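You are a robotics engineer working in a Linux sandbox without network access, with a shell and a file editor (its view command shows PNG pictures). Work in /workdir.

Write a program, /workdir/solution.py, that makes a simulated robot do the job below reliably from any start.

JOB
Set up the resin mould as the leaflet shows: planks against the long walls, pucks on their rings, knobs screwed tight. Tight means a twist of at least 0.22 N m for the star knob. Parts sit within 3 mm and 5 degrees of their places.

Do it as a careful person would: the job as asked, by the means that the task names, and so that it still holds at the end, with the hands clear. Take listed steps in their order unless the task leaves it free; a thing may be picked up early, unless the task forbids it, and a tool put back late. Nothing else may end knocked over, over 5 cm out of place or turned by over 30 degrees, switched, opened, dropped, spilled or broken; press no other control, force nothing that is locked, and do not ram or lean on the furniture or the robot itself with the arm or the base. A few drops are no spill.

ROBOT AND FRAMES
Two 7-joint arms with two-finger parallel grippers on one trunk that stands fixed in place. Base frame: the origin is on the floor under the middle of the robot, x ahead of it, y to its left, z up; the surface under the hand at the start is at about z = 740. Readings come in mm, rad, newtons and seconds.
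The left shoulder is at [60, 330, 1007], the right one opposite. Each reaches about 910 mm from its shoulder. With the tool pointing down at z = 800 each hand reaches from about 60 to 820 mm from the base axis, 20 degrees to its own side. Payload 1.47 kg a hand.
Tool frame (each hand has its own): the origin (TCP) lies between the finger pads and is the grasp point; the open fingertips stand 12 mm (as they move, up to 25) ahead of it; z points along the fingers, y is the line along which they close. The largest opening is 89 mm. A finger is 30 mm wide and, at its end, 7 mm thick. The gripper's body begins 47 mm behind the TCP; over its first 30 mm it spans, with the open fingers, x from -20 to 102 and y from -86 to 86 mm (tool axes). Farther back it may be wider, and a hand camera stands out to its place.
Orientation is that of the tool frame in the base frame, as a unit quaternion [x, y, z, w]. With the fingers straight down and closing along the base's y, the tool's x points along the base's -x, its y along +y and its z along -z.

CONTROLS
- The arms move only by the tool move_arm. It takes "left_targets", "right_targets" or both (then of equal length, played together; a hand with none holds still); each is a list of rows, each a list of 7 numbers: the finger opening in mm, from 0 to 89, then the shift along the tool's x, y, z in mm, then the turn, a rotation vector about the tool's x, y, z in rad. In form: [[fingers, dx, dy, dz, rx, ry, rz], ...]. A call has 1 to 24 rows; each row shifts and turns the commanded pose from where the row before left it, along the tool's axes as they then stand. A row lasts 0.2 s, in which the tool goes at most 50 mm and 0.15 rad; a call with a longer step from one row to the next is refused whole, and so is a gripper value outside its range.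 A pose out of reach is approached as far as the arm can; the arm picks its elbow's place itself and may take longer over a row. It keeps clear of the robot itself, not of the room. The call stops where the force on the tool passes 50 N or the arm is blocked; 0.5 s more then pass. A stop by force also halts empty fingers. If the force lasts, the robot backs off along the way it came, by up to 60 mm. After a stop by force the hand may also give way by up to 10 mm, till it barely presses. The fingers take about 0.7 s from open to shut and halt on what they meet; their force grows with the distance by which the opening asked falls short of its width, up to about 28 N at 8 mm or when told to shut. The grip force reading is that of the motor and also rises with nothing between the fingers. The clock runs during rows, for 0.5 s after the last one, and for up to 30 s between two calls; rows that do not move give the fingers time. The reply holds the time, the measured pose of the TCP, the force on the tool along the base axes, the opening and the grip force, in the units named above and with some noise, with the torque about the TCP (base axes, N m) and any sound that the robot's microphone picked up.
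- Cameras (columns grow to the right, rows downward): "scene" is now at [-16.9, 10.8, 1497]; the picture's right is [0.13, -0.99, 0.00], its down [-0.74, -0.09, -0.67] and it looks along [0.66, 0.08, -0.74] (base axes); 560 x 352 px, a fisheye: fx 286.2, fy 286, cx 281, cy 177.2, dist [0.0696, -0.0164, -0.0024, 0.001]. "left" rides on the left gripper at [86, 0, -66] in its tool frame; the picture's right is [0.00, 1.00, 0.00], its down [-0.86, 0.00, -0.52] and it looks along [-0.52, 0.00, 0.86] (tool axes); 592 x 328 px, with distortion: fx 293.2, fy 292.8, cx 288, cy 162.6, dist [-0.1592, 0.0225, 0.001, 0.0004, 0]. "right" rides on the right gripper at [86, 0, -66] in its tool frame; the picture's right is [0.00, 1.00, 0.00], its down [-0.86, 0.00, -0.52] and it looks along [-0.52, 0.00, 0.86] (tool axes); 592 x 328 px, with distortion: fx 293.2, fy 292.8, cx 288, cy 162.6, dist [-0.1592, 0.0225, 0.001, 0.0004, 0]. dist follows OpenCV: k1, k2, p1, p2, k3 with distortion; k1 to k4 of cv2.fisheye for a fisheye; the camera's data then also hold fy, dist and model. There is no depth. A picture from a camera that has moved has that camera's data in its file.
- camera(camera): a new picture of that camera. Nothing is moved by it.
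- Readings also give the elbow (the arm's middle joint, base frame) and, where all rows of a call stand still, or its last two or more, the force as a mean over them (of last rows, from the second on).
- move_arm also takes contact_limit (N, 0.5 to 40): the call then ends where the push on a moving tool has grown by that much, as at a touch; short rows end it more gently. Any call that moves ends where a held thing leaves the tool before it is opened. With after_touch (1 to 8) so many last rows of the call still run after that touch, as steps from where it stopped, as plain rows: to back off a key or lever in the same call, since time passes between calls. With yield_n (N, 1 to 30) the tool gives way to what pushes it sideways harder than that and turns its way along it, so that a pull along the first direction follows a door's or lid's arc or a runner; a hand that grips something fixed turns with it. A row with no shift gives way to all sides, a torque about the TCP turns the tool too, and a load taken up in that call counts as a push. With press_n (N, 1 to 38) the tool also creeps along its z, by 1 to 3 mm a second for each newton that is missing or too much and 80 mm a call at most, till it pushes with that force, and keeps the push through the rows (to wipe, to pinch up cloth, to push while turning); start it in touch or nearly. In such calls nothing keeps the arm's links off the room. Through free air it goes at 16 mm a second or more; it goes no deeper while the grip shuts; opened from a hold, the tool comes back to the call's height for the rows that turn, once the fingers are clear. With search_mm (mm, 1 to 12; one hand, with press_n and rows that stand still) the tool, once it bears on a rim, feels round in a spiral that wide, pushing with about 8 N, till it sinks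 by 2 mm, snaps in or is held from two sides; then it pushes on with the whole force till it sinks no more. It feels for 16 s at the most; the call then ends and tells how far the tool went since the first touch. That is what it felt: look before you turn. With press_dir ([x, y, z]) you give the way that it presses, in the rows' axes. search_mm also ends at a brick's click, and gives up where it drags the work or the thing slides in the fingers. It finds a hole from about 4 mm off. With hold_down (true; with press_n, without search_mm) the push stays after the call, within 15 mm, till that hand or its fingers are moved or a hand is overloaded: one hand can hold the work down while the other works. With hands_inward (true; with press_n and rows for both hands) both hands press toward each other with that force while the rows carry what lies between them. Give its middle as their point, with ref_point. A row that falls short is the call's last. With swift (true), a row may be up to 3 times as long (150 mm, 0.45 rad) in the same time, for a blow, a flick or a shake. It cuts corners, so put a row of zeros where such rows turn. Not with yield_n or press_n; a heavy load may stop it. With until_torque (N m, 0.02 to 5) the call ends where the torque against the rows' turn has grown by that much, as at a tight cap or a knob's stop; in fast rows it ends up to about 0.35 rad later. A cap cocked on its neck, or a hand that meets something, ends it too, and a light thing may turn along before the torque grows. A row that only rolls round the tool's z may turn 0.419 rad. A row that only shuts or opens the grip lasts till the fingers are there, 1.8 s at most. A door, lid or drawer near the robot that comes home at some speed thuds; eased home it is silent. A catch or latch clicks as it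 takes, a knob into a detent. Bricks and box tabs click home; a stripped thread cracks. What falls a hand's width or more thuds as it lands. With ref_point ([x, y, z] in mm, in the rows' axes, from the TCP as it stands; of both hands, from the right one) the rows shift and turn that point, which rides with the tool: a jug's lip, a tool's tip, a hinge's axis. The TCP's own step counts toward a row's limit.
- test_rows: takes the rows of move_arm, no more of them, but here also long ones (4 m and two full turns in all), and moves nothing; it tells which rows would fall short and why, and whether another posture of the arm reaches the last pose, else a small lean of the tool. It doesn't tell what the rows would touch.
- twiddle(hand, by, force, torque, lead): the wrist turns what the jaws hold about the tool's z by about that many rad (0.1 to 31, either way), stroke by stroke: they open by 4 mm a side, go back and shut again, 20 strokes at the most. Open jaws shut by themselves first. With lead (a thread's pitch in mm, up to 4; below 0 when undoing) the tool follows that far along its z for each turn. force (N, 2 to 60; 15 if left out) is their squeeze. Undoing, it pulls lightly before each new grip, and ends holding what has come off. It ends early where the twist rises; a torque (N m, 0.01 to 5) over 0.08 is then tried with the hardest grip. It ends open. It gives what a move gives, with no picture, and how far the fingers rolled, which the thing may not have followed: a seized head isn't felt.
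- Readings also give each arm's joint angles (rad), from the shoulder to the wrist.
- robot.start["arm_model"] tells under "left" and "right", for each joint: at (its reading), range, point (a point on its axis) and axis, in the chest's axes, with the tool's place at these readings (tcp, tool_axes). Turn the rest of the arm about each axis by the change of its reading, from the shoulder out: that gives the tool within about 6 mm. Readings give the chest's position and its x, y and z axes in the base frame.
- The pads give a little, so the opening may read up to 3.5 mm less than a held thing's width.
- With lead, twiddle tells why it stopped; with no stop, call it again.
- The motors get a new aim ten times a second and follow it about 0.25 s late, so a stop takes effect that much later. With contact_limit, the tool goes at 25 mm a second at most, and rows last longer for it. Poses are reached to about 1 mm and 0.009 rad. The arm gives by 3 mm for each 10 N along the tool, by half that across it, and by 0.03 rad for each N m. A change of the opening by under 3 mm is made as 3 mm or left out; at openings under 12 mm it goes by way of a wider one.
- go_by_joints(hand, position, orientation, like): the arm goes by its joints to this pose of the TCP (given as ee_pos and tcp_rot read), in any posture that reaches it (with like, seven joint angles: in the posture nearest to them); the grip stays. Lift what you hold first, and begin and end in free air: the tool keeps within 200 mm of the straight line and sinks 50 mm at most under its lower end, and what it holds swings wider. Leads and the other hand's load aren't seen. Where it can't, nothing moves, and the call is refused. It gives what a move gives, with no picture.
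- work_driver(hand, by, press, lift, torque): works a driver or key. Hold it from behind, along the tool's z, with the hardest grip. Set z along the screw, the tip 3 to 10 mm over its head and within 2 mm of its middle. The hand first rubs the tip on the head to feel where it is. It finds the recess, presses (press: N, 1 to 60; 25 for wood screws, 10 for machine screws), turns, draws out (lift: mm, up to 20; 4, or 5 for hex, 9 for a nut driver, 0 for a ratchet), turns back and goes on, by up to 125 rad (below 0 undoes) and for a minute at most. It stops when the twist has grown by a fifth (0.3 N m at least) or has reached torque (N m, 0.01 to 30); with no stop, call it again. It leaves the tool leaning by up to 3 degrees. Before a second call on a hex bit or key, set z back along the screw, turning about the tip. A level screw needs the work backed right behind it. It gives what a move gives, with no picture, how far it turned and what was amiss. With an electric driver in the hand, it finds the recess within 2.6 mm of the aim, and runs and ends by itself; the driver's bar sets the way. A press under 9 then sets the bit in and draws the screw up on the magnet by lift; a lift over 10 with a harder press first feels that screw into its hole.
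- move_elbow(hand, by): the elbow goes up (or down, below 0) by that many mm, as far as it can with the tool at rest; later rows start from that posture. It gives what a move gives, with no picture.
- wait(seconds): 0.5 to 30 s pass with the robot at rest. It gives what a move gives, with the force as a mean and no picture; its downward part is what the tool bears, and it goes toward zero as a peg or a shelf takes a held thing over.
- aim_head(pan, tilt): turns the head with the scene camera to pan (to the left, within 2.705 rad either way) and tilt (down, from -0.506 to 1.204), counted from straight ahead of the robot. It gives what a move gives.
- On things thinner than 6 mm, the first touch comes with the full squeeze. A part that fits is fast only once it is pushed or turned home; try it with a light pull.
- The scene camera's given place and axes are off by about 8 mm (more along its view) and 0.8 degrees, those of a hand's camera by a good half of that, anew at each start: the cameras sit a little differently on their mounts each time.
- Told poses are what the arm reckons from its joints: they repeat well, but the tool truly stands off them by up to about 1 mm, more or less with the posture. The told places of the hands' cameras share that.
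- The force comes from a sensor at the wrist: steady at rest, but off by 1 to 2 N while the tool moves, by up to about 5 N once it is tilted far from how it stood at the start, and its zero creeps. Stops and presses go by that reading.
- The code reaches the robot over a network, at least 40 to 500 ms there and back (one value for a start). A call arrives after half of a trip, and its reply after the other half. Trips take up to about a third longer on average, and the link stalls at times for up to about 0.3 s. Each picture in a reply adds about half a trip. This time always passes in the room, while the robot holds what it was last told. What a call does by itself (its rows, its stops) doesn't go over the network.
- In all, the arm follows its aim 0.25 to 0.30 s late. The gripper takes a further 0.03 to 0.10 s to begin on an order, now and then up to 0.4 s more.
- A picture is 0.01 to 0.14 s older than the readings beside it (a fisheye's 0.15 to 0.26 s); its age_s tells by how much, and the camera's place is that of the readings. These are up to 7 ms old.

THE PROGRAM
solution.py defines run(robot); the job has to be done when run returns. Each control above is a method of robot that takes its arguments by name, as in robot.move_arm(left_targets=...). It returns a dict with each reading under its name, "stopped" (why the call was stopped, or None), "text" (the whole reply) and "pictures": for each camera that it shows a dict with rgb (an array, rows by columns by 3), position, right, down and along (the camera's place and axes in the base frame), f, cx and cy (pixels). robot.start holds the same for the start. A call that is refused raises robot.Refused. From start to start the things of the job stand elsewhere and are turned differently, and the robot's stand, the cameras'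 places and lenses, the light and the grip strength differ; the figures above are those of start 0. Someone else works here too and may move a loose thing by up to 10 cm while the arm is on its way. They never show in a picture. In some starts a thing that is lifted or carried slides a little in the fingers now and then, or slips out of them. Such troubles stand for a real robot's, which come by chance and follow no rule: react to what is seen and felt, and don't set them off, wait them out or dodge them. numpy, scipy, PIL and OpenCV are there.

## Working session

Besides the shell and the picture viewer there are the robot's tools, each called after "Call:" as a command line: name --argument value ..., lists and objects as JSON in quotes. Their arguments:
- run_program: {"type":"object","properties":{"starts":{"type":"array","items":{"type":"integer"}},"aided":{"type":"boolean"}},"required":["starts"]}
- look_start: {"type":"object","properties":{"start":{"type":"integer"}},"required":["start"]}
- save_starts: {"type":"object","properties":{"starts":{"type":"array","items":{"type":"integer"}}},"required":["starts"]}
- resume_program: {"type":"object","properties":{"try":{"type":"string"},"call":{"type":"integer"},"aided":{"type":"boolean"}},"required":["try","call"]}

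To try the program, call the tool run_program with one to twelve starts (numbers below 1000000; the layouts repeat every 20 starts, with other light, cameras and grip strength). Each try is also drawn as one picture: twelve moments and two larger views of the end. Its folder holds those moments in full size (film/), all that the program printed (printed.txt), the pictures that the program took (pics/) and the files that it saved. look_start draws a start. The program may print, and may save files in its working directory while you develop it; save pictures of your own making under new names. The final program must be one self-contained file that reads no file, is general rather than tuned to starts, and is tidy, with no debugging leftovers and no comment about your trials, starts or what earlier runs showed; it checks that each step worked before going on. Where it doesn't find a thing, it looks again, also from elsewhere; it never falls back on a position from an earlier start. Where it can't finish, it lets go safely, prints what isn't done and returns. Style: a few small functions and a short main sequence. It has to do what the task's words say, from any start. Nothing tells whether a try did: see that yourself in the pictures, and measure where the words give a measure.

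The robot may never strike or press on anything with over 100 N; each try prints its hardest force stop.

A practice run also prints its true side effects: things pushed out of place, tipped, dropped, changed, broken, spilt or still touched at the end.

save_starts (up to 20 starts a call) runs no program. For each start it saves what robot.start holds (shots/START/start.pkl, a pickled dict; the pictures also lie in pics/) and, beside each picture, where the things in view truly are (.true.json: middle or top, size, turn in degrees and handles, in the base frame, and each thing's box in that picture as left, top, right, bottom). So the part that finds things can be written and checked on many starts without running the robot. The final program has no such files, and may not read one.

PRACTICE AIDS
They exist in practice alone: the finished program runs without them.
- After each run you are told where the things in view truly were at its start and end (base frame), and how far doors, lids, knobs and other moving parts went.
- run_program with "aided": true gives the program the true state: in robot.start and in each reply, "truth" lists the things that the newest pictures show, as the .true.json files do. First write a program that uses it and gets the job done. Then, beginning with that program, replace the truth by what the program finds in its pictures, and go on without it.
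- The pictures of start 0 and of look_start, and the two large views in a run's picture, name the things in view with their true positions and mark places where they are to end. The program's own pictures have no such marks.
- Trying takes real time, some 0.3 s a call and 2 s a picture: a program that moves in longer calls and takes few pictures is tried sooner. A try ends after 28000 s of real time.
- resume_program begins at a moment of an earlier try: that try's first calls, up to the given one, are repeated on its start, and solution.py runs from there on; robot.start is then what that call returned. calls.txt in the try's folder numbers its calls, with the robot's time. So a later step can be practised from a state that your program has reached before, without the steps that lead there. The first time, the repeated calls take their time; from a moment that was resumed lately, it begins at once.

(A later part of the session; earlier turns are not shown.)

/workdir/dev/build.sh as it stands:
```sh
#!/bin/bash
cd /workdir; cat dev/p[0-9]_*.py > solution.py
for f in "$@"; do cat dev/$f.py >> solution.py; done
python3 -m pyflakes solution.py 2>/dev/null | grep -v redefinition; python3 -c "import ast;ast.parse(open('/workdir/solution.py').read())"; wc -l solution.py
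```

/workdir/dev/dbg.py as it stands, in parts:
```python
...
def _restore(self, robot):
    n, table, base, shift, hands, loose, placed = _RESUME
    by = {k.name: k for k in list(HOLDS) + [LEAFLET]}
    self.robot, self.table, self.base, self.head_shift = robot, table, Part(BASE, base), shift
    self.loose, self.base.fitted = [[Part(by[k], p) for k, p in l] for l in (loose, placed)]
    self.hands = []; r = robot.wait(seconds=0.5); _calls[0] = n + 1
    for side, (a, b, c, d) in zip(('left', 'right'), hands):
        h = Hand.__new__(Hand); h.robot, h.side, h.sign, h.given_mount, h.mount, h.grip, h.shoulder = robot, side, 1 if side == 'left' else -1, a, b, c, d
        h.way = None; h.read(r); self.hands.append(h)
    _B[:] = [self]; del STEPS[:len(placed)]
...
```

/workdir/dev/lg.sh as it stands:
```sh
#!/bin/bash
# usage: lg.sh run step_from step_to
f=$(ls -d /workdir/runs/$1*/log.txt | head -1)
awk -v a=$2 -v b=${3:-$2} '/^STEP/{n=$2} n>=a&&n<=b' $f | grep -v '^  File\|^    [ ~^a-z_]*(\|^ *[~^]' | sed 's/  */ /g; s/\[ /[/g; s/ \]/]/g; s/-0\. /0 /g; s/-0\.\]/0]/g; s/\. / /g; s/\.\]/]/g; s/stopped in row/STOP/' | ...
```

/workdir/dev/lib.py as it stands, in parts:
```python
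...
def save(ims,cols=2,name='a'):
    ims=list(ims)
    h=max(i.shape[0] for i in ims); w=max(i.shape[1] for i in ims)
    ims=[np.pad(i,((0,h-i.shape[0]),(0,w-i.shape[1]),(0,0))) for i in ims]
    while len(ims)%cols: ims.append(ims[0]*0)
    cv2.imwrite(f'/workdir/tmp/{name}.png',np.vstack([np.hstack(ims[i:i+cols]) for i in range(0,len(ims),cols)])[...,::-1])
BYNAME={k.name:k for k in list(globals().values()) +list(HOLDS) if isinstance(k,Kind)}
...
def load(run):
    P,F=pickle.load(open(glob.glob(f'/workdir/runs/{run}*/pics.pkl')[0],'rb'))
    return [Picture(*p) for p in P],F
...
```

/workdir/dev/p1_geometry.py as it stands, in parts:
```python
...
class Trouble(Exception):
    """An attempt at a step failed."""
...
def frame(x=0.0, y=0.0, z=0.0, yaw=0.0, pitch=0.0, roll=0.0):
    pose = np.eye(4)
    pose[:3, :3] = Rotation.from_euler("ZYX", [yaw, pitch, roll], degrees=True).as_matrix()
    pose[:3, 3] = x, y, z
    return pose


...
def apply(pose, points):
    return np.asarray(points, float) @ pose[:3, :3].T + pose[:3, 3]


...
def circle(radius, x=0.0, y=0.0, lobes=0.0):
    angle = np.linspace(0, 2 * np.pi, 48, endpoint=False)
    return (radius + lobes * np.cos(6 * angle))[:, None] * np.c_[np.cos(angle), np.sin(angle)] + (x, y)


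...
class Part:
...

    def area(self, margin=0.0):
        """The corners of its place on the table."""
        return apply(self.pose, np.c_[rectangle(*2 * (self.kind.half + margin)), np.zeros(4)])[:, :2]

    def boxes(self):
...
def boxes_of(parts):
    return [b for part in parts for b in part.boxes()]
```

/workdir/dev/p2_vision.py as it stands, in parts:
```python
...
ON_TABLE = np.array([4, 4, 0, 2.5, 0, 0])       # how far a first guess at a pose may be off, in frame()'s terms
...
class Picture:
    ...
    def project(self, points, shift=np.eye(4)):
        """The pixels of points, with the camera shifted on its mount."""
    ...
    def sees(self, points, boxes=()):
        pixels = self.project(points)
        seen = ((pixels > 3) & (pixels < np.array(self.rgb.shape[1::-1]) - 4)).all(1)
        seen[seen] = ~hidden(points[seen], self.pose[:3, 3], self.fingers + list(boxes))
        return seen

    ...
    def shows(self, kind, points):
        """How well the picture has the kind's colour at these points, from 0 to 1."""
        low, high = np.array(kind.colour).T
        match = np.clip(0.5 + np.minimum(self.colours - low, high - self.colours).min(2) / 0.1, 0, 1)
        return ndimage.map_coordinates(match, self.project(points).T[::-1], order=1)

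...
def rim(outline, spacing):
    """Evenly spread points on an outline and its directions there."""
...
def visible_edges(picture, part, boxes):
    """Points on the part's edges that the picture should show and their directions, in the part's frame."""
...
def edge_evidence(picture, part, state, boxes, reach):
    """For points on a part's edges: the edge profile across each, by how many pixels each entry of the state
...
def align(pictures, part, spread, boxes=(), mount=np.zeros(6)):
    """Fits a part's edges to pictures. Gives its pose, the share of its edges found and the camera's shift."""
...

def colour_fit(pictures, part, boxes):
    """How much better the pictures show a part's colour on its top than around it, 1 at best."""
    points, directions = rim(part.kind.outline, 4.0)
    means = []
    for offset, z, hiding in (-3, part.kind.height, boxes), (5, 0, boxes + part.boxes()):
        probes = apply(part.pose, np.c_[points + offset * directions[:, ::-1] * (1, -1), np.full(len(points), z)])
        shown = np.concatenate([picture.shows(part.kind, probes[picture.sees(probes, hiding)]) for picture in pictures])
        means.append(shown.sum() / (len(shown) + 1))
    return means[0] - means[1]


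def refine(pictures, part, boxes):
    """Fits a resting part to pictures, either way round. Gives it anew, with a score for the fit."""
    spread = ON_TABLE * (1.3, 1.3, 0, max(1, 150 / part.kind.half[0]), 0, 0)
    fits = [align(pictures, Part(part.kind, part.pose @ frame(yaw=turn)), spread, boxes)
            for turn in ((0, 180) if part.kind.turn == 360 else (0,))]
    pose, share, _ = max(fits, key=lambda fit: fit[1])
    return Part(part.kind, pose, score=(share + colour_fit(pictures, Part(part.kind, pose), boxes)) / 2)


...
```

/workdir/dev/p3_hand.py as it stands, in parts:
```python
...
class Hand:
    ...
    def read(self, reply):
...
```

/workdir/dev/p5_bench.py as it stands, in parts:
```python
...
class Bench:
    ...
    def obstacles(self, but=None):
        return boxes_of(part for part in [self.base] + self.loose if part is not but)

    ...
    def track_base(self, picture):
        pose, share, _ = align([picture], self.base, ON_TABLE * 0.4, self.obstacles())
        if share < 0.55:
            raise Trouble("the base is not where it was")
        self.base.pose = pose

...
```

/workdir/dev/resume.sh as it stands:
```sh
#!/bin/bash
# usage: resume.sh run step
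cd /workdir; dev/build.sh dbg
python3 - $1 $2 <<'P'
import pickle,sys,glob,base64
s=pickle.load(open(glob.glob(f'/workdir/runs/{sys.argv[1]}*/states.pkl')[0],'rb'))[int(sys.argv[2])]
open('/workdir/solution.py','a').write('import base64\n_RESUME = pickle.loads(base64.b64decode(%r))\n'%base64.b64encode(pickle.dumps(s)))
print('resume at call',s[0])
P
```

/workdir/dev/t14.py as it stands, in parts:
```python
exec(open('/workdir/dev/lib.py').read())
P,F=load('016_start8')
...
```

View /workdir/tmp/a.png

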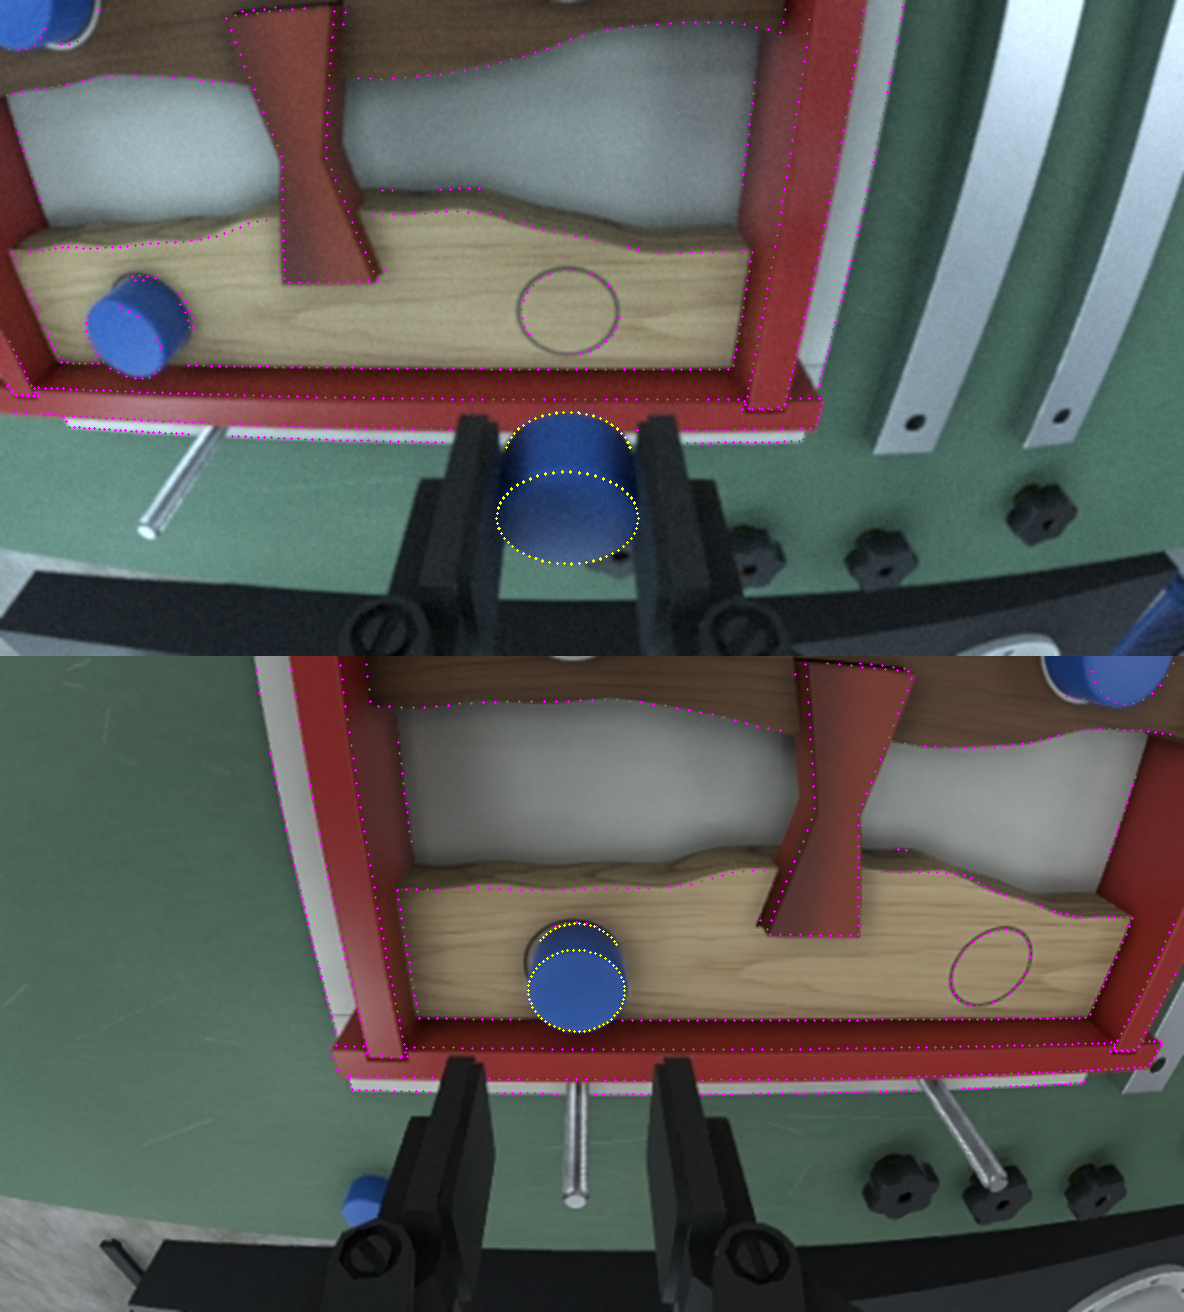

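```bash
cd /workdir; cat > dev/t15.py <<'E'
exec(open('dev/lib.py').read())
P,F=load('017')
def part_of(f,pose=None): return Part(BYNAME[f[1]],f[3] if pose is None else pose,fitted=[Part(BYNAME[a],b) for a,b in f[7]])
ims=[]
for n in (47,29):
    f=[f for f in F if f[0]==n and f[1]=='base'][0]; p=part_of(f); pic=P[n]
    pts,_=visible_edges(pic,p,f[5]); prof,sl,lw=edge_evidence(pic,p,np.zeros(12),f[5],2)
    peak=prof[:,1:-1].argmax(1)+1; b,t,a=(prof[np.arange(len(peak)),peak+i] for i in (-1,0,1))
    off=(peak+0.5*(b-a)/np.minimum(b-2*t+a,-1e-6))/2-2; sharp=(t>=np.maximum(a,b))&(t>5)
    im=cv2.resize(pic.data['rgb'],None,fx=2,fy=2,interpolation=cv2.INTER_CUBIC)
    for u,o,s,tt in zip((pic.project(apply(p.pose,pts))+.5)*2-.5,off,sharp,t):
        cv2.circle(im,(int(round(u[0])),int(round(u[1]))),1,(0,255,0) if s and abs(o)<1 else (255,255,0) if s else (0,255,255) if tt>5 else (255,0,255),-1)
    ims.append(im)
save(ims,1)
rng=np.random.default_rng(0)
for n in (6,10,19,24,29,37,47):
    f=[f for f in F if f[0]==n and f[1]=='base'][0]; out=[]
    for d in (4,8,12,20,40,80):
      for k in range(2):
        a=rng.uniform(0,7); pose=f[3]@frame(d*np.cos(a),d*np.sin(a)); p=part_of(f,pose)
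        r=align([P[n]],p,f[4],p.boxes()); out.append('%.2f/%.0f'%(r[1],norm(r[0][:2,3]-f[3][:2,3])))
    print(n,round(f[6],2),*out)
E
python3 dev/t15.py
```

```text
6 0.92 0.74/0 0.71/0 0.63/1 0.62/1 0.55/12 0.52/13 0.43/13 0.44/13 0.27/44 0.35/38 0.19/76 0.29/80
10 0.96 0.78/0 0.73/0 0.64/8 0.78/0 0.57/12 0.52/14 0.48/20 0.48/19 0.55/44 0.25/41 0.60/81 0.43/80
19 0.87 0.39/3 0.43/1 0.27/5 0.28/5 0.31/12 0.39/12 0.34/20 0.12/22 0.10/39 0.21/39 0.17/79 0.09/79
24 0.65 0.35/0 0.40/0 0.42/1 0.31/1 0.17/11 0.22/9 0.18/21 0.20/19 0.19/40 0.18/40 0.21/80 0.13/80
29 0.67 0.58/0 0.63/0 0.61/1 0.51/2 0.46/12 0.38/12 0.29/20 0.33/21 0.42/39 0.37/38 0.41/81 0.30/79
37 0.71 0.70/0 0.70/0 0.61/0 0.67/0 0.54/11 0.46/13 0.43/21 0.32/20 0.33/41 0.37/40 0.35/80 0.30/81
47 0.51 0.52/0 0.48/0 0.47/1 0.43/1 0.42/13 0.42/6 0.54/22 0.45/18 0.39/41 0.32/41 0.29/78 0.36/81
```

View /workdir/tmp/a.png

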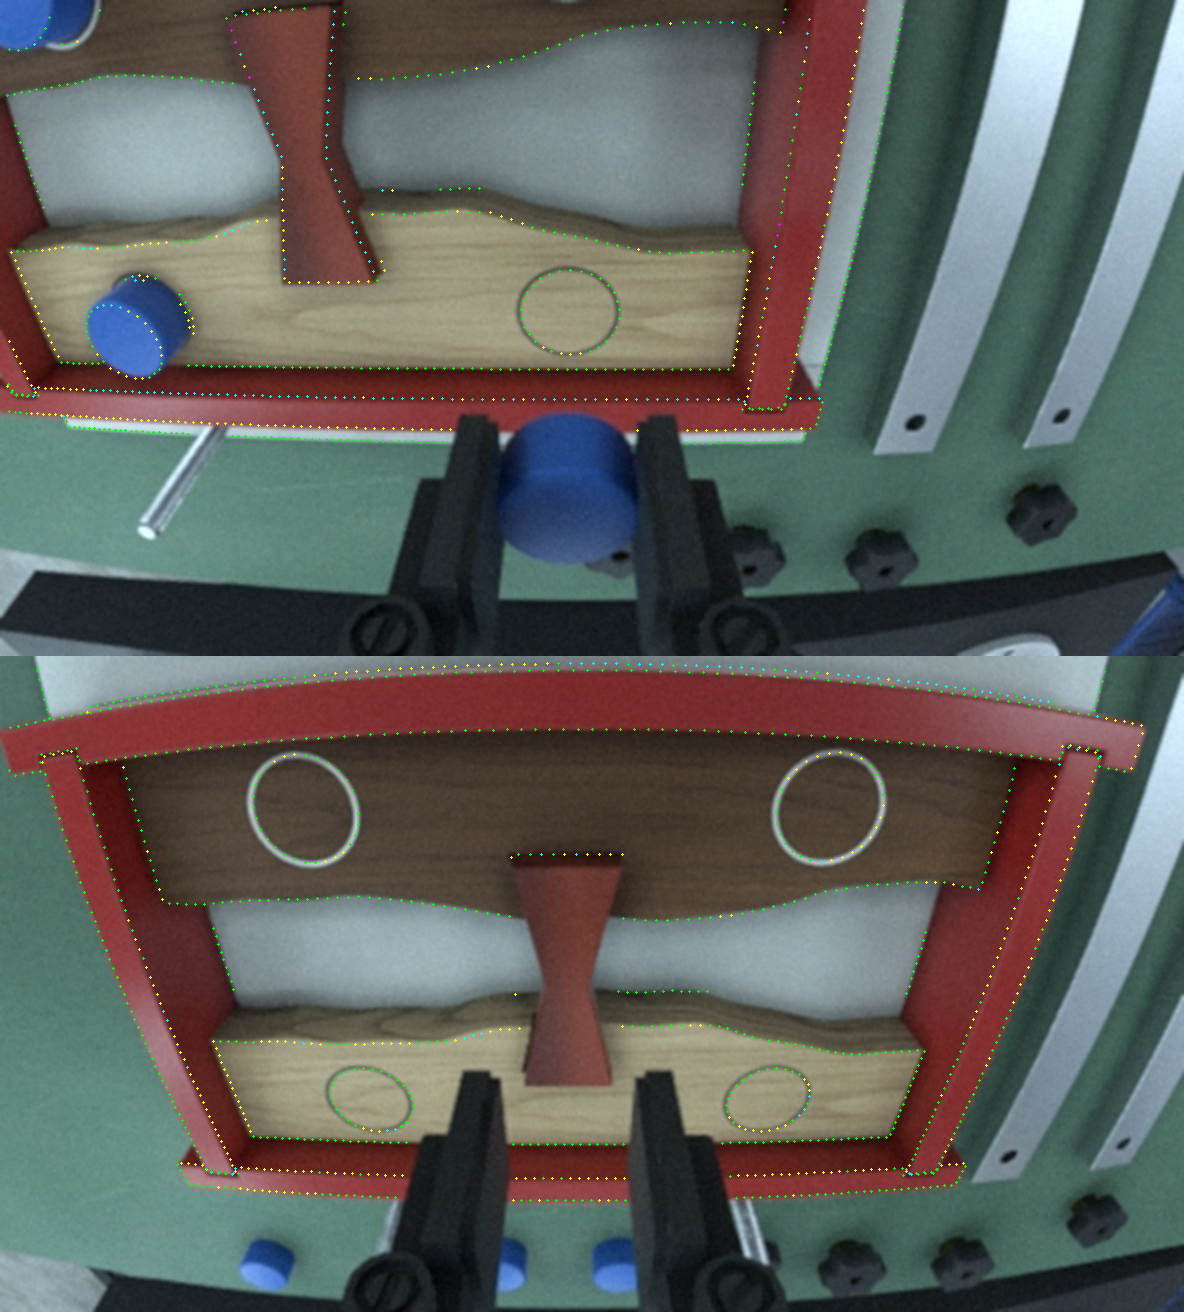

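```bash
cd /workdir; python3 - <<'E'
import re
s=open('dev/p2_vision.py').read()
a=s.index('def colour_fit'); b=s.index('def refine')
s=s[:a]+'''def colour_fit(pictures, part, boxes):
    """How much better the pictures show a part's colour on its top than around it, 1 at best."""
    on, around = [], []
    for picture, member in product(pictures, part.members()):
        points, directions = rim(member.kind.outline, 4.0)
        for shown, offset, z in (on, -3, member.kind.height + 0.5), (around, 5, 1):
            probes = np.c_[points + offset * directions[:, ::-1] * (1, -1), np.full(len(points), z)]
            probes = apply(member.pose, probes)
            shown.extend(picture.shows(member.kind, probes[picture.sees(probes, boxes + part.boxes())]))
    return sum(on) / (len(on) + 1) - sum(around) / (len(around) + 1)


'''+s[b:]
open('dev/p2_vision.py','w').write(s)
s=open('dev/p1_geometry.py').read()
s=s.replace('''    def area(self, margin=0.0):''','''    def members(self):
        return [self] + [Part(part.kind, self.pose @ part.pose) for part in self.fitted]

    def area(self, margin=0.0):''')
open('dev/p1_geometry.py','w').write(s)
E
cat > dev/t15.py <<'E'
exec(open('dev/lib.py').read())
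P,F=load('017')
def part_of(f,pose=None): return Part(BYNAME[f[1]],f[3] if pose is None else pose,fitted=[Part(BYNAME[a],b) for a,b in f[7]])
rng=np.random.default_rng(0)
for f in F:
    if f[1]!='base' or f[0]>50: continue
    n=f[0]; out=[]; p=part_of(f); extra=f[5][len(p.boxes()):]
    for d in (8,12,20,40,80):
      for k in range(3):
        a=rng.uniform(0,7); pose=f[3]@frame(d*np.cos(a),d*np.sin(a)); q=part_of(f,pose)
        out.append('%.2f'%colour_fit([P[n]],q,extra))
      out.append('|')
    print(n,round(f[6],2),'%.2f ||'%colour_fit([P[n]],p,extra),*out)
E
python3 dev/t15.py
```

```text
6 0.92 0.98 || 0.91 0.61 -0.51 | -0.65 -0.70 -0.64 | 0.54 -0.54 0.52 | -0.68 -0.91 -0.03 | -0.63 -0.35 -0.70 |
7 1.0 1.00 || -0.01 0.56 0.65 | -0.33 0.44 0.40 | -0.48 0.98 0.75 | -0.69 -0.33 -0.60 | -0.18 0.55 0.49 |
10 0.96 0.99 || -0.04 0.49 0.76 | -0.05 -0.79 0.42 | -0.74 0.29 0.49 | -0.69 -0.64 -0.75 | -0.82 0.20 -0.68 |
11 0.95 1.00 || 0.71 0.83 0.75 | 0.48 0.32 0.49 | 0.77 0.48 0.43 | -0.48 0.41 -0.86 | 0.44 0.47 0.34 |
14 0.85 1.00 || -0.41 0.02 -0.17 | 0.43 -0.41 0.79 | 0.12 -0.22 -0.77 | 0.15 0.31 -0.49 | -0.69 0.04 -0.65 |
15 0.84 0.88 || 0.61 0.80 0.57 | 0.45 0.37 0.58 | 0.27 0.28 0.48 | -0.86 0.42 0.44 | 0.32 0.29 0.38 |
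19 0.87 0.95 || 0.49 0.55 0.49 | 0.37 0.36 0.36 | 0.34 0.35 0.35 | 0.02 0.01 0.87 | 0.41 0.21 -0.12 |
20 0.74 0.97 || 0.67 0.66 0.81 | 0.62 0.86 0.70 | 0.23 0.87 0.24 | 0.27 0.10 0.08 | -0.56 -0.79 -0.56 |
24 0.65 0.82 || 0.57 0.59 0.61 | 0.58 0.69 0.78 | -0.56 0.77 0.43 | 0.28 0.13 0.13 | -0.79 0.00 0.09 |
25 0.69 0.98 || 0.57 -0.16 0.94 | -0.44 0.37 0.55 | 0.46 -0.70 -0.51 | 0.14 -0.81 -0.83 | 0.05 -0.10 0.04 |
28 0.64 0.89 || 0.74 0.49 0.69 | 0.59 0.51 0.73 | 0.59 0.53 0.59 | 0.06 -0.82 0.06 | 0.10 0.08 -0.38 |
29 0.67 0.91 || 0.58 0.76 0.67 | 0.58 0.34 0.53 | 0.57 0.21 0.53 | -0.01 0.09 0.55 | 0.13 0.21 -0.17 |
32 0.78 0.95 || 0.77 0.77 0.79 | 0.67 0.69 0.69 | -0.50 0.68 -0.58 | -0.62 0.52 -0.74 | 0.05 0.05 0.01 |
33 0.7 0.94 || 0.16 0.77 0.69 | 0.66 -0.38 -0.35 | 0.61 0.61 0.71 | -0.63 -0.61 0.26 | 0.07 0.03 -0.10 |
36 0.66 0.87 || 0.67 -0.31 0.69 | 0.62 0.61 -0.47 | 0.61 -0.47 0.63 | 0.22 0.26 0.16 | -0.01 0.08 0.15 |
37 0.71 0.86 || 0.64 -0.23 0.68 | 0.65 -0.43 0.66 | -0.38 -0.45 0.53 | 0.09 -0.48 0.42 | 0.04 0.04 -0.16 |
43 0.56 0.83 || 0.54 0.11 0.11 | 0.23 0.13 0.22 | 0.29 0.04 0.00 | 0.06 0.05 0.02 | 0.08 0.07 0.09 |
44 0.56 0.85 || 0.49 0.14 0.12 | 0.17 -0.01 0.04 | 0.04 -0.17 0.45 | 0.09 -0.04 -0.11 | 0.06 0.15 0.23 |
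47 0.51 0.82 || 0.40 0.33 0.19 | 0.50 0.20 0.17 | 0.05 -0.10 -0.05 | 0.03 0.00 0.11 | -0.13 0.14 0.08 |
50 0.52 0.82 || 0.63 0.40 0.27 | 0.29 0.14 0.17 | -0.05 -0.14 -0.10 | 0.09 -0.17 -0.03 | -0.12 0.18 0.13 |
```

```bash
cd /workdir; python3 - <<'E'
s=open('dev/p5_bench.py').read()
s=s.replace('''        pose, share, _ = align([picture], self.base, ON_TABLE * 0.4, self.obstacles())
        if share < 0.55:
            raise Trouble("the base is not where it was")
''','''        pose, share, _ = align([picture], self.base, ON_TABLE * 0.4, self.obstacles())
        if share + colour_fit([picture], replace(self.base, pose=pose), boxes_of(self.loose)) < 1.1:
            raise Trouble("the base is not where it was")
''')
open('dev/p5_bench.py','w').write(s)
E
sed -i 's/_calls\[0\] = n + 1/_calls[0] = n + 1/' dev/dbg.py; grep -c . runs/017_start0/calls.txt; sed -n '1,3p;86,90p' runs/017_start0/calls.txt | cut -c1-150; tail -2 runs/017_start0/calls.txt | cut -c1-150; dev/resume.sh 017 11
```

```text
509
1 1.3 s aim_head
2 6.3 s move_arm
3 12.2 s move_arm
86 178.3 s wait
87 178.7 s camera
88 180.2 s wait
89 184.8 s move_arm
90 186.2 s wait
508 1034.4 s move_arm
509 1036.3 s move_arm
1192 solution.py
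resume at call 472
```

```bash
cd /workdir; cat > dev/resume.sh <<'E'
#!/bin/bash
# usage: resume.sh run step [call]
cd /workdir; dev/build.sh dbg
python3 - $1 $2 $3 <<'P'
import pickle,sys,glob,base64
s=list(pickle.load(open(glob.glob(f'/workdir/runs/{sys.argv[1]}*/states.pkl')[0],'rb'))[int(sys.argv[2])])
if len(sys.argv)>3: s[0]=int(sys.argv[3])
open('/workdir/solution.py','a').write('import base64\n_RESUME = pickle.loads(base64.b64decode(%r))\n'%base64.b64encode(pickle.dumps(s)))
print('resume at call',s[0])
P
E
sed -n '378,386p' runs/017_start0/calls.txt; dev/resume.sh 017 11 382
```

```text
378 760.3 s move_arm
379 762.0 s move_arm
380 763.5 s move_arm
381 764.9 s wait
382 765.3 s camera
383 769.2 s move_arm
384 770.6 s wait
385 771.0 s camera
386 779.1 s move_arm
1192 solution.py
resume at call 382
```

Call:
resume_program --try "017_start0" --call 382 --aided true

```text
start 0: the program ran to its end; ended at 2238 s after 745 calls; force stops 0; side effects: mould puck on the floor; picture: runs/018_start0/film.png
truly, at the start (base frame, mm): long mould wall middle [492.0, 212.0, 761.0], turned -6.0 degrees; short mould wall middle [484.0, -341.0, 761.0], turned -5.0 degrees; clamp bar middle [459.0, -202.0, 747.0], turned -6.0 degrees; long mould wall middle [458.0, 262.0, 761.0], turned 6.0 degrees; short mould wall middle [418.0, -451.0, 761.0], turned -101.0 degrees; clamp bar middle [452.0, -270.0, 747.0], turned -2.0 degrees; pale oak plank middle [606.0, 335.0, 750.0], turned 0.0 degrees; dark oak plank middle [440.0, 456.0, 750.0], turned -174.0 degrees; bow tie middle [563.0, -433.0, 748.0], turned 77.0 degrees; pressure puck middle [303.0, 200.0, 748.0], turned -90.0 degrees; pressure puck middle [295.0, 117.0, 748.0], turned 100.0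 degrees; pressure puck middle [303.0, 64.0, 748.0], turned -99.0 degrees; pressure puck middle [296.0, 2.0, 748.0], turned -95.0 degrees; star knob middle [295.0, -64.0, 750.0], turned -96.0 degrees; star knob middle [276.0, -124.0, 750.0], turned -176.0 degrees; star knob middle [261.0, -195.0, 750.0], turned -56.0 degrees
truly, at the end (base frame, mm): long mould wall middle [567.0, 5.0, 773.0], turned 83.0 degrees; short mould wall middle [506.0, 139.0, 773.0], turned -7.0 degrees; clamp bar middle [500.0, 82.0, 806.0], turned -6.0 degrees; long mould wall middle [416.0, 23.0, 773.0], turned -97.0 degrees; short mould wall middle [477.0, -111.0, 773.0], turned -7.0 degrees; clamp bar middle [484.0, -52.0, 809.0], turned -7.0 degrees; pale oak plank middle [466.0, 16.0, 768.0], turned -97.0 degrees; dark oak plank middle [534.0, 9.0, 768.0], turned 83.0 degrees; bow tie middle [493.0, 14.0, 783.0], turned 83.0 degrees; pressure puck middle [435.0, -47.0, 786.0], turned -164.0 degrees; pressure puck middle [534.0, -59.0, 786.0], turned 28.0 degrees; star knob middle [588.0, -65.0, 817.0], turned 103.0 degrees; star knob middle [264.0, -194.0, 750.0], turned -54.0 degrees; star knob middle [278.0, -282.0, 750.0], turned -46.0 degrees; mould base middle [491.0, 14.0, 780.0], turned -97.0 degrees
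16 the star knob doesn't go in
16 the base is not where it was
16 the base is not where it was
16 the base is not where it was
16 the base is not where it was
16 the base is not where it was
EXC Trouble('the base is not where it was')
calls 1127 time 2238.2
```

```bash
cd /workdir; grep "^check\|^STEP\|TROUBLE\|SOUND" runs/018_start0/log.txt; dev/lg.sh 018 14 14 | head -120
```

```text
STEP 11 puck [-50. -68.] call 383 base [491.4   7.   -5.8]
check puck [ 1.5  0.5  0.3 -0.  -0.   0. ] 0.84
STEP 12 clamp bar [ 0. 68.] call 405 base [490.4   6.2  -6.1]
check clamp bar [ 0.3  0.6 -0.4 -0.2  0.  -0. ] 0.95
STEP 13 clamp bar [  0. -68.] call 433 base [491.3   6.5  -6. ]
check clamp bar [-0.2  0.1 -0.3  0.3  0.  -0. ] 0.96
STEP 14 star knob [105.  68.] call 461 base [491.2   6.4  -5.9]
check star knob [ 0.6  1.4 -0.   0.4  0.   0. ] 0.49
STEP 15 star knob [105. -68.] call 716 base [492.2  10.1  -6.2]
check star knob [ 2.  -0.8 -0.  -0.3  0.  -0. ] 0.42
STEP 16 star knob [-105.   68.] call 988 base [491.9  11.5  -7. ]
TROUBLE the star knob doesn't go in
STEP 16 star knob [-105.   68.] call 1017 base [491.5  15.1  -6.5]
TROUBLE the base is not where it was
STEP 16 star knob [-105.   68.] call 1041 base [491.5  15.1  -6.5]
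TROUBLE the base is not where it was
STEP 16 star knob [-105.   68.] call 1063 base [491.5  15.1  -6.5]
TROUBLE the base is not where it was
STEP 16 star knob [-105.   68.] call 1084 base [491.5  15.1  -6.5]
TROUBLE the base is not where it was
STEP 16 star knob [-105.   68.] call 1106 base [491.5  15.1  -6.5]
TROUBLE the base is not where it was
STEP 14 star knob [105 68] call 461 base [491.2 6.4 -5.9]
 462 r 13 [-95.9 -539.2 260 -29.1 0 0] err [-0.3 0.3 -2.7 0.2 0.1 0] F [0.3 -0.2 0] T [2 4 1] w 34.5 
 way left cost 0.7 grasp [0 0 30.6 0 0 0] goal [105 68 69 -20 0 0] slack 38 85 True
 465 l 16 [-187.9 -90.3 127.6 -39.1 0 0] err [-1.4 0.5 -3.3 -0.1 0.3 0.2] F [0.3 0 0] T [-4 5 1] w 44.1 
 align 15 star knob [-1.1 0.8 0 -11 0 0] 0.84 
 align 15 star knob [0.5 1 0 9.1 0 0] 0.83 
identify [('star knob', 0.9)]
 way left cost 0.7 grasp [0 0 30.6 0 0 0] goal [105 68 69 -20 0 0] slack 38 85 True
 468 l 2 [-187.8 -89.2 127.6 -29.9 0 0] err [-0.4 0.2 0.2 -0.4 0.1 0] F [0.5 0.1 -0.3] T [-3 11 0] w 44.1 
 469 l 2 [-187.8 -89.2 59.6 -29.9 0 0] err [0.3 -0.1 -0.5 0.2 0 0] F [0.4 0 0] T [-1 8 1] w 44.1 
 470 l 6 [-187.8 -89.2 30.6 -29.9 0 0] err [0.2 -0.1 -0.3 0.1 0 0] F [0.4 -0.1 0] T [0 7 0] w 44.1 
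 471 l 1 [-187.6 -89.3 30.3 -29.8 0 0] err [-0.4 0 -0.1 0 -0.4 0.2] F [0.6 -0.2 0] T [0 11 0] w 31.9 
 472 l 5 [-187.9 -89.2 127.2 -29.9 -0.4 0] err [1.1 0.2 0.8 -0.4 0.1 -0.3] F [0.4 -0.2 -0.3] T [1 7 0] w 31.9 
 473 l 9 [104.9 68 127.2 -20 -0.4 0] err [-0.7 1.4 -0.8 0.4 -0.2 0.1] F [0.2 -0.6 -0.1] T [6 5 0] w 31.9 
 align 16 star knob [-0.4 0 0 0 0 0] 0.73 
 align 16 star knob [-0.4 0 4 0 -0.6 0.1] 0.74 
 align 16 base [-0.4 0.4 0 0.1 0 0] 0.76 
 476 l 1 [105.3 67.9 116.2 -20 -0.4 0] err [-0.2 -0.3 1.2 -0.3 0.2 0.1] F [0.2 0.2 -0.3] T [-4 6 0] w 31.9 
 477 l 5 [105.3 67.9 106.2 -20 -0.4 0] err [-0.5 -0.1 -0.3 0.2 0.2 -0.2] F [-0.7 0.3 0.3] T [-7 15 0] w 31.9 STOP 5 (left ha 
 478 l 3 [105.3 67.9 101.2 -19.8 -0.4 0] err [-0.5 -0.1 4.7 0.1 0.2 -0.2] F [0.3 -0.1 0.6] T [0 31 -3] w 31.9 STOP 2 (left ha 
touch [-0.6 -0.3 6.7 0.1 0.2 -0.2]
 479 l 1 [104.8 67.8 105.9 -19.7 -0.2 -0.2] err [1.1 0.1 -0.4 -0.1 0 0] F [0.4 0 0] T [-4 9 1] w 46.1 
arcs [(-140, 135), (-140, 135), (-140, 135), (5, -5), (5, -5)] 180
 480 l 1 [105 68 99.6 -19.8 0 0] err [-0.1 0 -0.1 0.1 -0.1 0.2] F [0.4 0 -0.1] T [-2 7 0] w 46.1 
 481 l 1 [104.9 68 99.5 -19.7 -0.1 0.2] err [0.1 -0.3 0.5 0 0 0] F [-0.1 -0.7 0.1] T [-3 6 1] w 31.9 
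 482 l 19 [105 68 99.2 -109.8 0 0] err [0.2 -0.1 0.4 -0.2 -0.1 0.1] F [1 0 0] T [-3 9 4] w 31.9 
turned 90 0.04 None
 483 l 1 [105.2 67.9 99.6 -110 -0.1 0.1] err [0 0 0 0 0 0] F [0.4 0.1 -0.1] T [-3 8 2] w 46.1 
 484 l 10 [105 68 99.6 70 0 0] err [-0.4 0.8 -0.8 0.3 0 -0.2] F [0.7 0.1 -0.5] T [-3 12 1] w 46.1 
 485 l 1 [104.6 68.8 98.8 70.2 0 -0.2] err [0.5 -0.1 0.6 -0.2 0.1 -0.2] F [2.6 -0.8 -0.2] T [-3 7 2] w 31.9 
 487 l 36 [105 68 98.9 -109.8 0 0] err [-0.5 -0.3 -0.1 0.2 0 -0.2] F [1.3 -0.8 -2.2] T [-5 7 1] w 31.9 
turned 270 0.011 None
 488 l 1 [104.5 67.7 98.8 -109.7 0 -0.2] err [0 -0.1 0.8 -0.5 0.1 0.1] F [0.5 0 0] T [-3 9 1] w 46.1 
 489 l 10 [105 68 99.6 70.3 0 0] err [-0.4 0.4 0.1 0.5 0.3 0.2] F [0.4 -0.2 -0.1] T [-1 9 0] w 46.1 
 490 l 1 [104.6 68.4 99.7 70.8 0.3 0.2] err [0 0 -0.2 -0.2 0 0] F [0.6 -0.3 0] T [-1 6 2] w 31.9 
 492 l 37 [105 68 98.9 -109.8 0 0] err [-0.4 -0.3 -0.2 -0.2 0.1 0.1] F [-3.2 1 1.3] T [1 7 3] w 31.9 
turned 450 0.029 None
 493 l 1 [104.6 67.7 98.7 -110 0.1 0.1] err [0.9 0 0.1 0 0 0] F [0.3 -0.1 0.1] T [-2 7 1] w 46.1 
 494 l 10 [105 68 99.6 70 0 0] err [0 -0.1 0.6 0.1 0.1 0.1] F [0.4 0 -0.1] T [-3 7 1] w 46.1 
 495 l 1 [105 67.9 100.2 70.1 0.1 0.1] err [-0.2 0.2 -0.1 -0.1 0 0] F [-0.2 0.5 0.1] T [-4 10 1] w 31.9 
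 497 l 36 [105 68 98.9 -109.8 0 0] err [-0.5 0 0.6 0.2 0.2 0] F [-2.5 0.6 0.7] T [-1 3 5] w 31.9 
turned 630 0.05 None
 498 l 1 [104.5 68 99.5 -109.6 0.2 0] err [1.1 -0.3 -0.1 0 0 0] F [0.4 -0.1 0] T [0 7 1] w 46.1 
 499 l 10 [105 68 99.6 70.4 0 0] err [-0.8 0.2 -0.2 0.3 0.2 0] F [0.4 -0.2 -0.2] T [0 8 1] w 46.1 
 500 l 1 [104.2 68.2 99.4 70.7 0.2 0] err [0.3 0.1 0 -0.3 -0.2 0] F [0.4 0 0.1] T [-4 7 0] w 31.9 
 502 l 37 [105 68 98.9 -109.8 0 0] err [-0.4 0.2 -0.2 -0.2 0 0] F [0.3 -0.8 -3.3] T [0 8 3] w 31.9 
turned 810 0.03 None
 503 l 1 [104.6 68.2 98.7 -110 0 0] err [0.7 -0.4 1.4 0.1 0.2 0] F [0.7 -0.2 0] T [0 11 1] w 46.1 
 504 l 9 [105 68 99.6 70 0 0] err [-0.9 0.5 -0.9 0.3 0.3 -0.2] F [0.2 -0.1 0.2] T [-2 5 2] w 46.1 
 505 l 1 [104.1 68.5 98.7 70.2 0.3 -0.2] err [0.4 -0.4 0.5 -0.3 -0.2 0.1] F [0.8 -0.2 -0.2] T [-2 9 2] w 31.9 
 507 l 36 [105 68 98.9 -109.8 0 0] err [-0.4 0.3 -0.4 0.2 0.1 -0.1] F [1.2 -0.9 -2.1] T [-3 3 0] w 31.9 
turned 990 -0.0 None
 508 l 1 [104.6 68.3 98.5 -109.6 0.1 -0.1] err [0.6 -0.3 1.4 0 0 0] F [0.3 -0.2 0.1] T [0 7 1] w 46.1 
 509 l 10 [105 68 99.6 70.4 0 0] err [0.4 0.1 0.2 0.1 0.2 0] F [0.4 0 0.1] T [-3 7 1] w 46.1 
 510 l 1 [105.4 68.1 99.8 70.5 0.2 0] err [-1 0 0 0 0 0] F [0.3 -0.1 0.2] T [-2 6 1] w 31.9 
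 512 l 37 [105 68 98.9 -109.8 0 0] err [-0.2 0.1 0 0.1 0.2 -0.1] F [-4.1 0.4 0.3] T [1 -3 4] w 31.9 
turned 1170 0.041 None
 513 l 1 [104.8 68.1 98.9 -109.8 0.2 -0.1] err [0.1 0 0.1 0 0 0] F [0.4 -0.1 -0.1] T [-1 7 1] w 46.1 
 514 l 10 [105 68 99.6 70.2 0 0] err [0.4 -0.2 -0.1 0.2 0.2 -0.4] F [0.4 0.2 -0.1] T [-5 7 1] w 46.1 
 515 l 1 [105.4 67.8 99.5 70.4 0.2 -0.4] err [-0.6 -0.1 -0.2 -0.3 0.1 0.3] F [-2.8 0.9 0.8] T [-3 3 3] w 31.9 
 517 l 36 [105 68 98.9 -109.8 0 0] err [-0.3 0.3 -0.2 0.2 0.1 -0.1] F [-3.7 0 -0.2] T [-2 8 4] w 31.9 
turned 1350 0.041 None
 518 l 1 [104.7 68.3 98.7 -109.6 0.1 -0.1] err [0.1 0.1 0.1 0 0 0] F [0.5 0 -0.1] T [-3 9 1] w 46.1 
 519 l 10 [105 68 99.6 70.4 0 0] err [0.6 -0.7 0.7 0.3 -0.2 0] F [0.4 0 0.1] T [-2 8 1] w 46.1 
 520 l 1 [105.6 67.3 100.3 70.7 -0.2 0] err [-0.5 0 0 -0.3 -0.1 0.1] F [-1.7 1 0.2] T [1 13 1] w 31.9 
 522 l 37 [105 68 98.9 -109.8 0 0] err [0.3 0.4 0.8 0.1 0 0] F [0.1 -0.8 -0.1] T [2 11 1] w 31.9 
turned 1530 0.01 None
 523 l 1 [105.3 68.4 99.7 -109.8 0 0] err [-0.2 0.1 0 0.1 0.2 0.4] F [0.5 0.2 -0.2] T [-7 10 0] w 46.1 
 524 l 9 [105 68 99.6 70.2 0 0] err [0.7 -0.5 0.3 -0.4 0.4 0.1] F [0.5 0.1 -0.1] T [-3 8 1] w 46.1 
 525 l 1 [105.7 67.5 99.9 69.8 0.4 0.1] err [-0.4 0.7 0 0.1 0.1 0.1] F [0.3 0.2 0.1] T [-1 10 0] w 31.9 
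 527 l 36 [105 68 98.9 -109.8 0 0] err [0.4 -0.6 0.1 0.3 0.1 -0.1] F [-0.1 -0.1 0] T [-3 12 3] w 31.9 
turned 1710 0.03 None
 528 l 1 [105.4 67.4 99 -109.5 0.1 -0.1] err [0 0 0.1 0 0 0] F [0.5 0.1 -0.1] T [-3 9 0] w 46.1 
 529 l 10 [105 68 99.6 70.5 0 0] err [-0.6 0.7 -0.2 0.3 -0.1 -0.2] F [0.5 0.2 -0.3] T [-4 9 1] w 46.1 
 530 l 1 [104.4 68.7 99.4 70.8 -0.1 -0.2] err [0.4 -0.8 0.3 -0.3 0.1 -0.1] F [2.1 -0.6 0] T [-5 8 2] w 31.9 
 532 l 37 [105 68 98.9 -109.8 0 0] err [0.1 0.3 0 0.1 0 -0.2] F [0.5 -0.8 -0.1] T [-3 12 3] w 31.9 
turned 1890 0.03 None
 533 l 1 [105.1 68.3 98.9 -109.8 0 -0.2] err [-0.1 0.1 1 -0.3 0.1 0.1] F [0.4 -0.2 0.2] T [0 8 0] w 46.1 
 534 l 10 [105 68 99.6 70.2 0 0] err [-0.5 -0.5 -0.6 0.4 0 0.2] F [0.6 0 0.1] T [-3 11 2] w 46.1 
 535 l 1 [104.5 67.5 99 70.7 0 0.2] err [0.3 0.3 0.1 -0.3 -0.1 0.1] F [0.7 -0.1 0.1] T [-4 14 5] w 31.9 
 537 l 37 [105 68 98.9 -109.8 0 0] err [0 0.5 -0.7 0.1 0.1 0.1] F [0.3 -0.4 -3.2] T [-3 6 5] w 31.9 
turned 2070 0.05 None
 538 l 1 [105 68.5 98.2 -109.8 0.1 0.1] err [0.3 -0.2 1.9 0 0 0] F [0.4 -0.1 -0.1] T [0 8 2] w 46.1 
 539 l 10 [105 68 99.6 70.2 0 0] err [0.1 -0.4 -0.3 0.2 0.2 -0.4] F [0.5 -0.1 -0.1] T [-1 9 1] w 46.1 
 540 l 1 [105.1 67.6 99.3 70.4 0.2 -0.4] err [-0.2 0.2 -0.1 -0.2 -0.1 0.1] F [-0.2 0.3 0.1] T [2 14 2] w 31.9 
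 542 l 37 [105 68 98.9 -109.8 0 0] err [0.2 0.5 -0.6 -0.2 0 -0.2] F [0.9 -0.4 -1.9] T [0 7 -1] w 31.9 
turned 2250 -0.011 None
 543 l 1 [105.2 68.5 98.3 -110.1 0 -0.2] err [-0.3 -0.1 1.1 0 0 0] F [0.4 -0.2 -0.1] T [1 9 2] w 46.4 
 544 l 10 [105 68 99.6 69.9 0 0] err [0.2 0 0.7 0 0.1 -0.1] F [0.5 0 -0.2] T [-2 9 2] w 46.4 
 545 l 1 [105.2 68 100.3 69.9 0.1 -0.1] err [-0.1 0.8 -0.6 0.2 -0.2 0.1] F [0.1 2.2 0.5] T [3 14 1] w 31.9 
 546 l 36 [105 68 98.9 -109.8 0 0] err [0.4 -0.3 0.6 87.4 -0.1 0.1] F [1.2 1.3 0.1] T [-1 8 -3] w 31.9 STOP 20 (left h 
turned 2343 -0.029 STOP 20 (left hand): the torque grew by the amount asked; the commanded pose is now the measured one
 547 l 2 [105 68 99.6 -24.4 0 0] err [0.4 -0.3 -0.1 0 -0.1 0.1] F [0.6 0.3 0.1] T [1 8 10] w 31.9 
 step -4.6 -4.6 0.07 31.9
 549 l 1 [105 68 99.6 -26.4 0 0] err [0.4 -0.3 -0.1 0.1 -0.1 0.1] F [3.6 -2.3 0] T [1 -9 10] w 31.9 
 step -6.6 -6.5 0.06 31.9
 551 l 2 [105 68 99.6 -28.4 0 0] err [0.4 -0.3 -0.1 0.2 0 0] F [4.3 -2.9 -0.3] T [2 14 9] w 31.9 
 step -8.6 -8.5 0.041 31.9
 553 l 2 [105 68 99.6 -30.4 0 0] err [0.2 -0.1 -0.1 0.1 0 0] F [5.9 -3 -0.1] T [3 15 10] w 31.9 
 step -10.6 -10.6 0.07 31.9
 555 l 2 [105 68 99.6 -32.4 0 0] err [0.1 0 -0.1 0.1 0 0] F [4 -2.8 0] T [3 -10 8] w 31.9 
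 step -12.6 -12.6 0.05 31.9
 557 l 1 [105 68 99.6 -34.4 0 0] err [0 -0.1 -0.1 0 0 -0.1] F [5 -2.9 0] T [-1 14 11] w 31.9 
 step -14.6 -14.7 0.06 31.9
 559 l 1 [105 68 99.6 -36.4 0 0] err [-0.1 0 -0.1 0.1 -0.1 0] F [4.7 -2.8 -0.1] T [1 11 11] w 31.9 
 step -16.6 -16.6 0.03 31.9
 561 l 2 [105 68 99.6 -38.4 0 0] err [-0.1 0.1 -0.2 -0.1 -0.1 0] F [3.7 -2.4 0.1] T [-1 -16 9] w 31.9 
 step -18.6 -18.7 0.06 31.9
 563 l 1 [105 68 99.6 -40.4 0 0] err [-0.2 0.1 -0.2 0.1 0 0] F [4.5 -3.1 0] T [3 12 9] w 31.9 
 step -20.6 -20.7 0.04 31.9
 565 l 1 [105 68 99.6 -42.4 0 0] err [-0.2 0.1 -0.2 0.1 0.3 0] F [1 -1 -1.3] T [2 -11 7] w 31.9 
 step -22.6 -22.5 0.03 31.9
 567 l 2 [105 68 99.6 -44.4 0 0] err [-0.1 0.1 -0.2 0.2 0.3 -0.2] F [1.3 -1 -5] T [1 8 10] w 31.9 
 step -24.6 -24.4 0.06 31.9
 569 l 2 [105 68 99.6 -46.4 0 0] err [-0.3 0.2 -0.2 0.1 -0.1 0.1] F [1.1 -0.5 -5.5] T [-7 23 11] w 31.9 
 step -26.6 -26.5 0.08 31.9
 571 l 2 [105 68 99.6 -48.4 0 0] err [-0.3 0.2 -0.2 -0.3 -0.1 -0.1] F [-2.1 0.4 -4.7] T [-3 10 9] w 31.9 
 step -28.6 -29.0 0.03 31.9
 573 l 1 [105 68 99.6 -50.4 0 0] err [-0.3 0.2 -0.2 0.3 -0.1 0.1] F [-2.5 0.1 -4.4] T [0 27 12] w 31.9 
 step -30.6 -30.4 0.071 31.9
```

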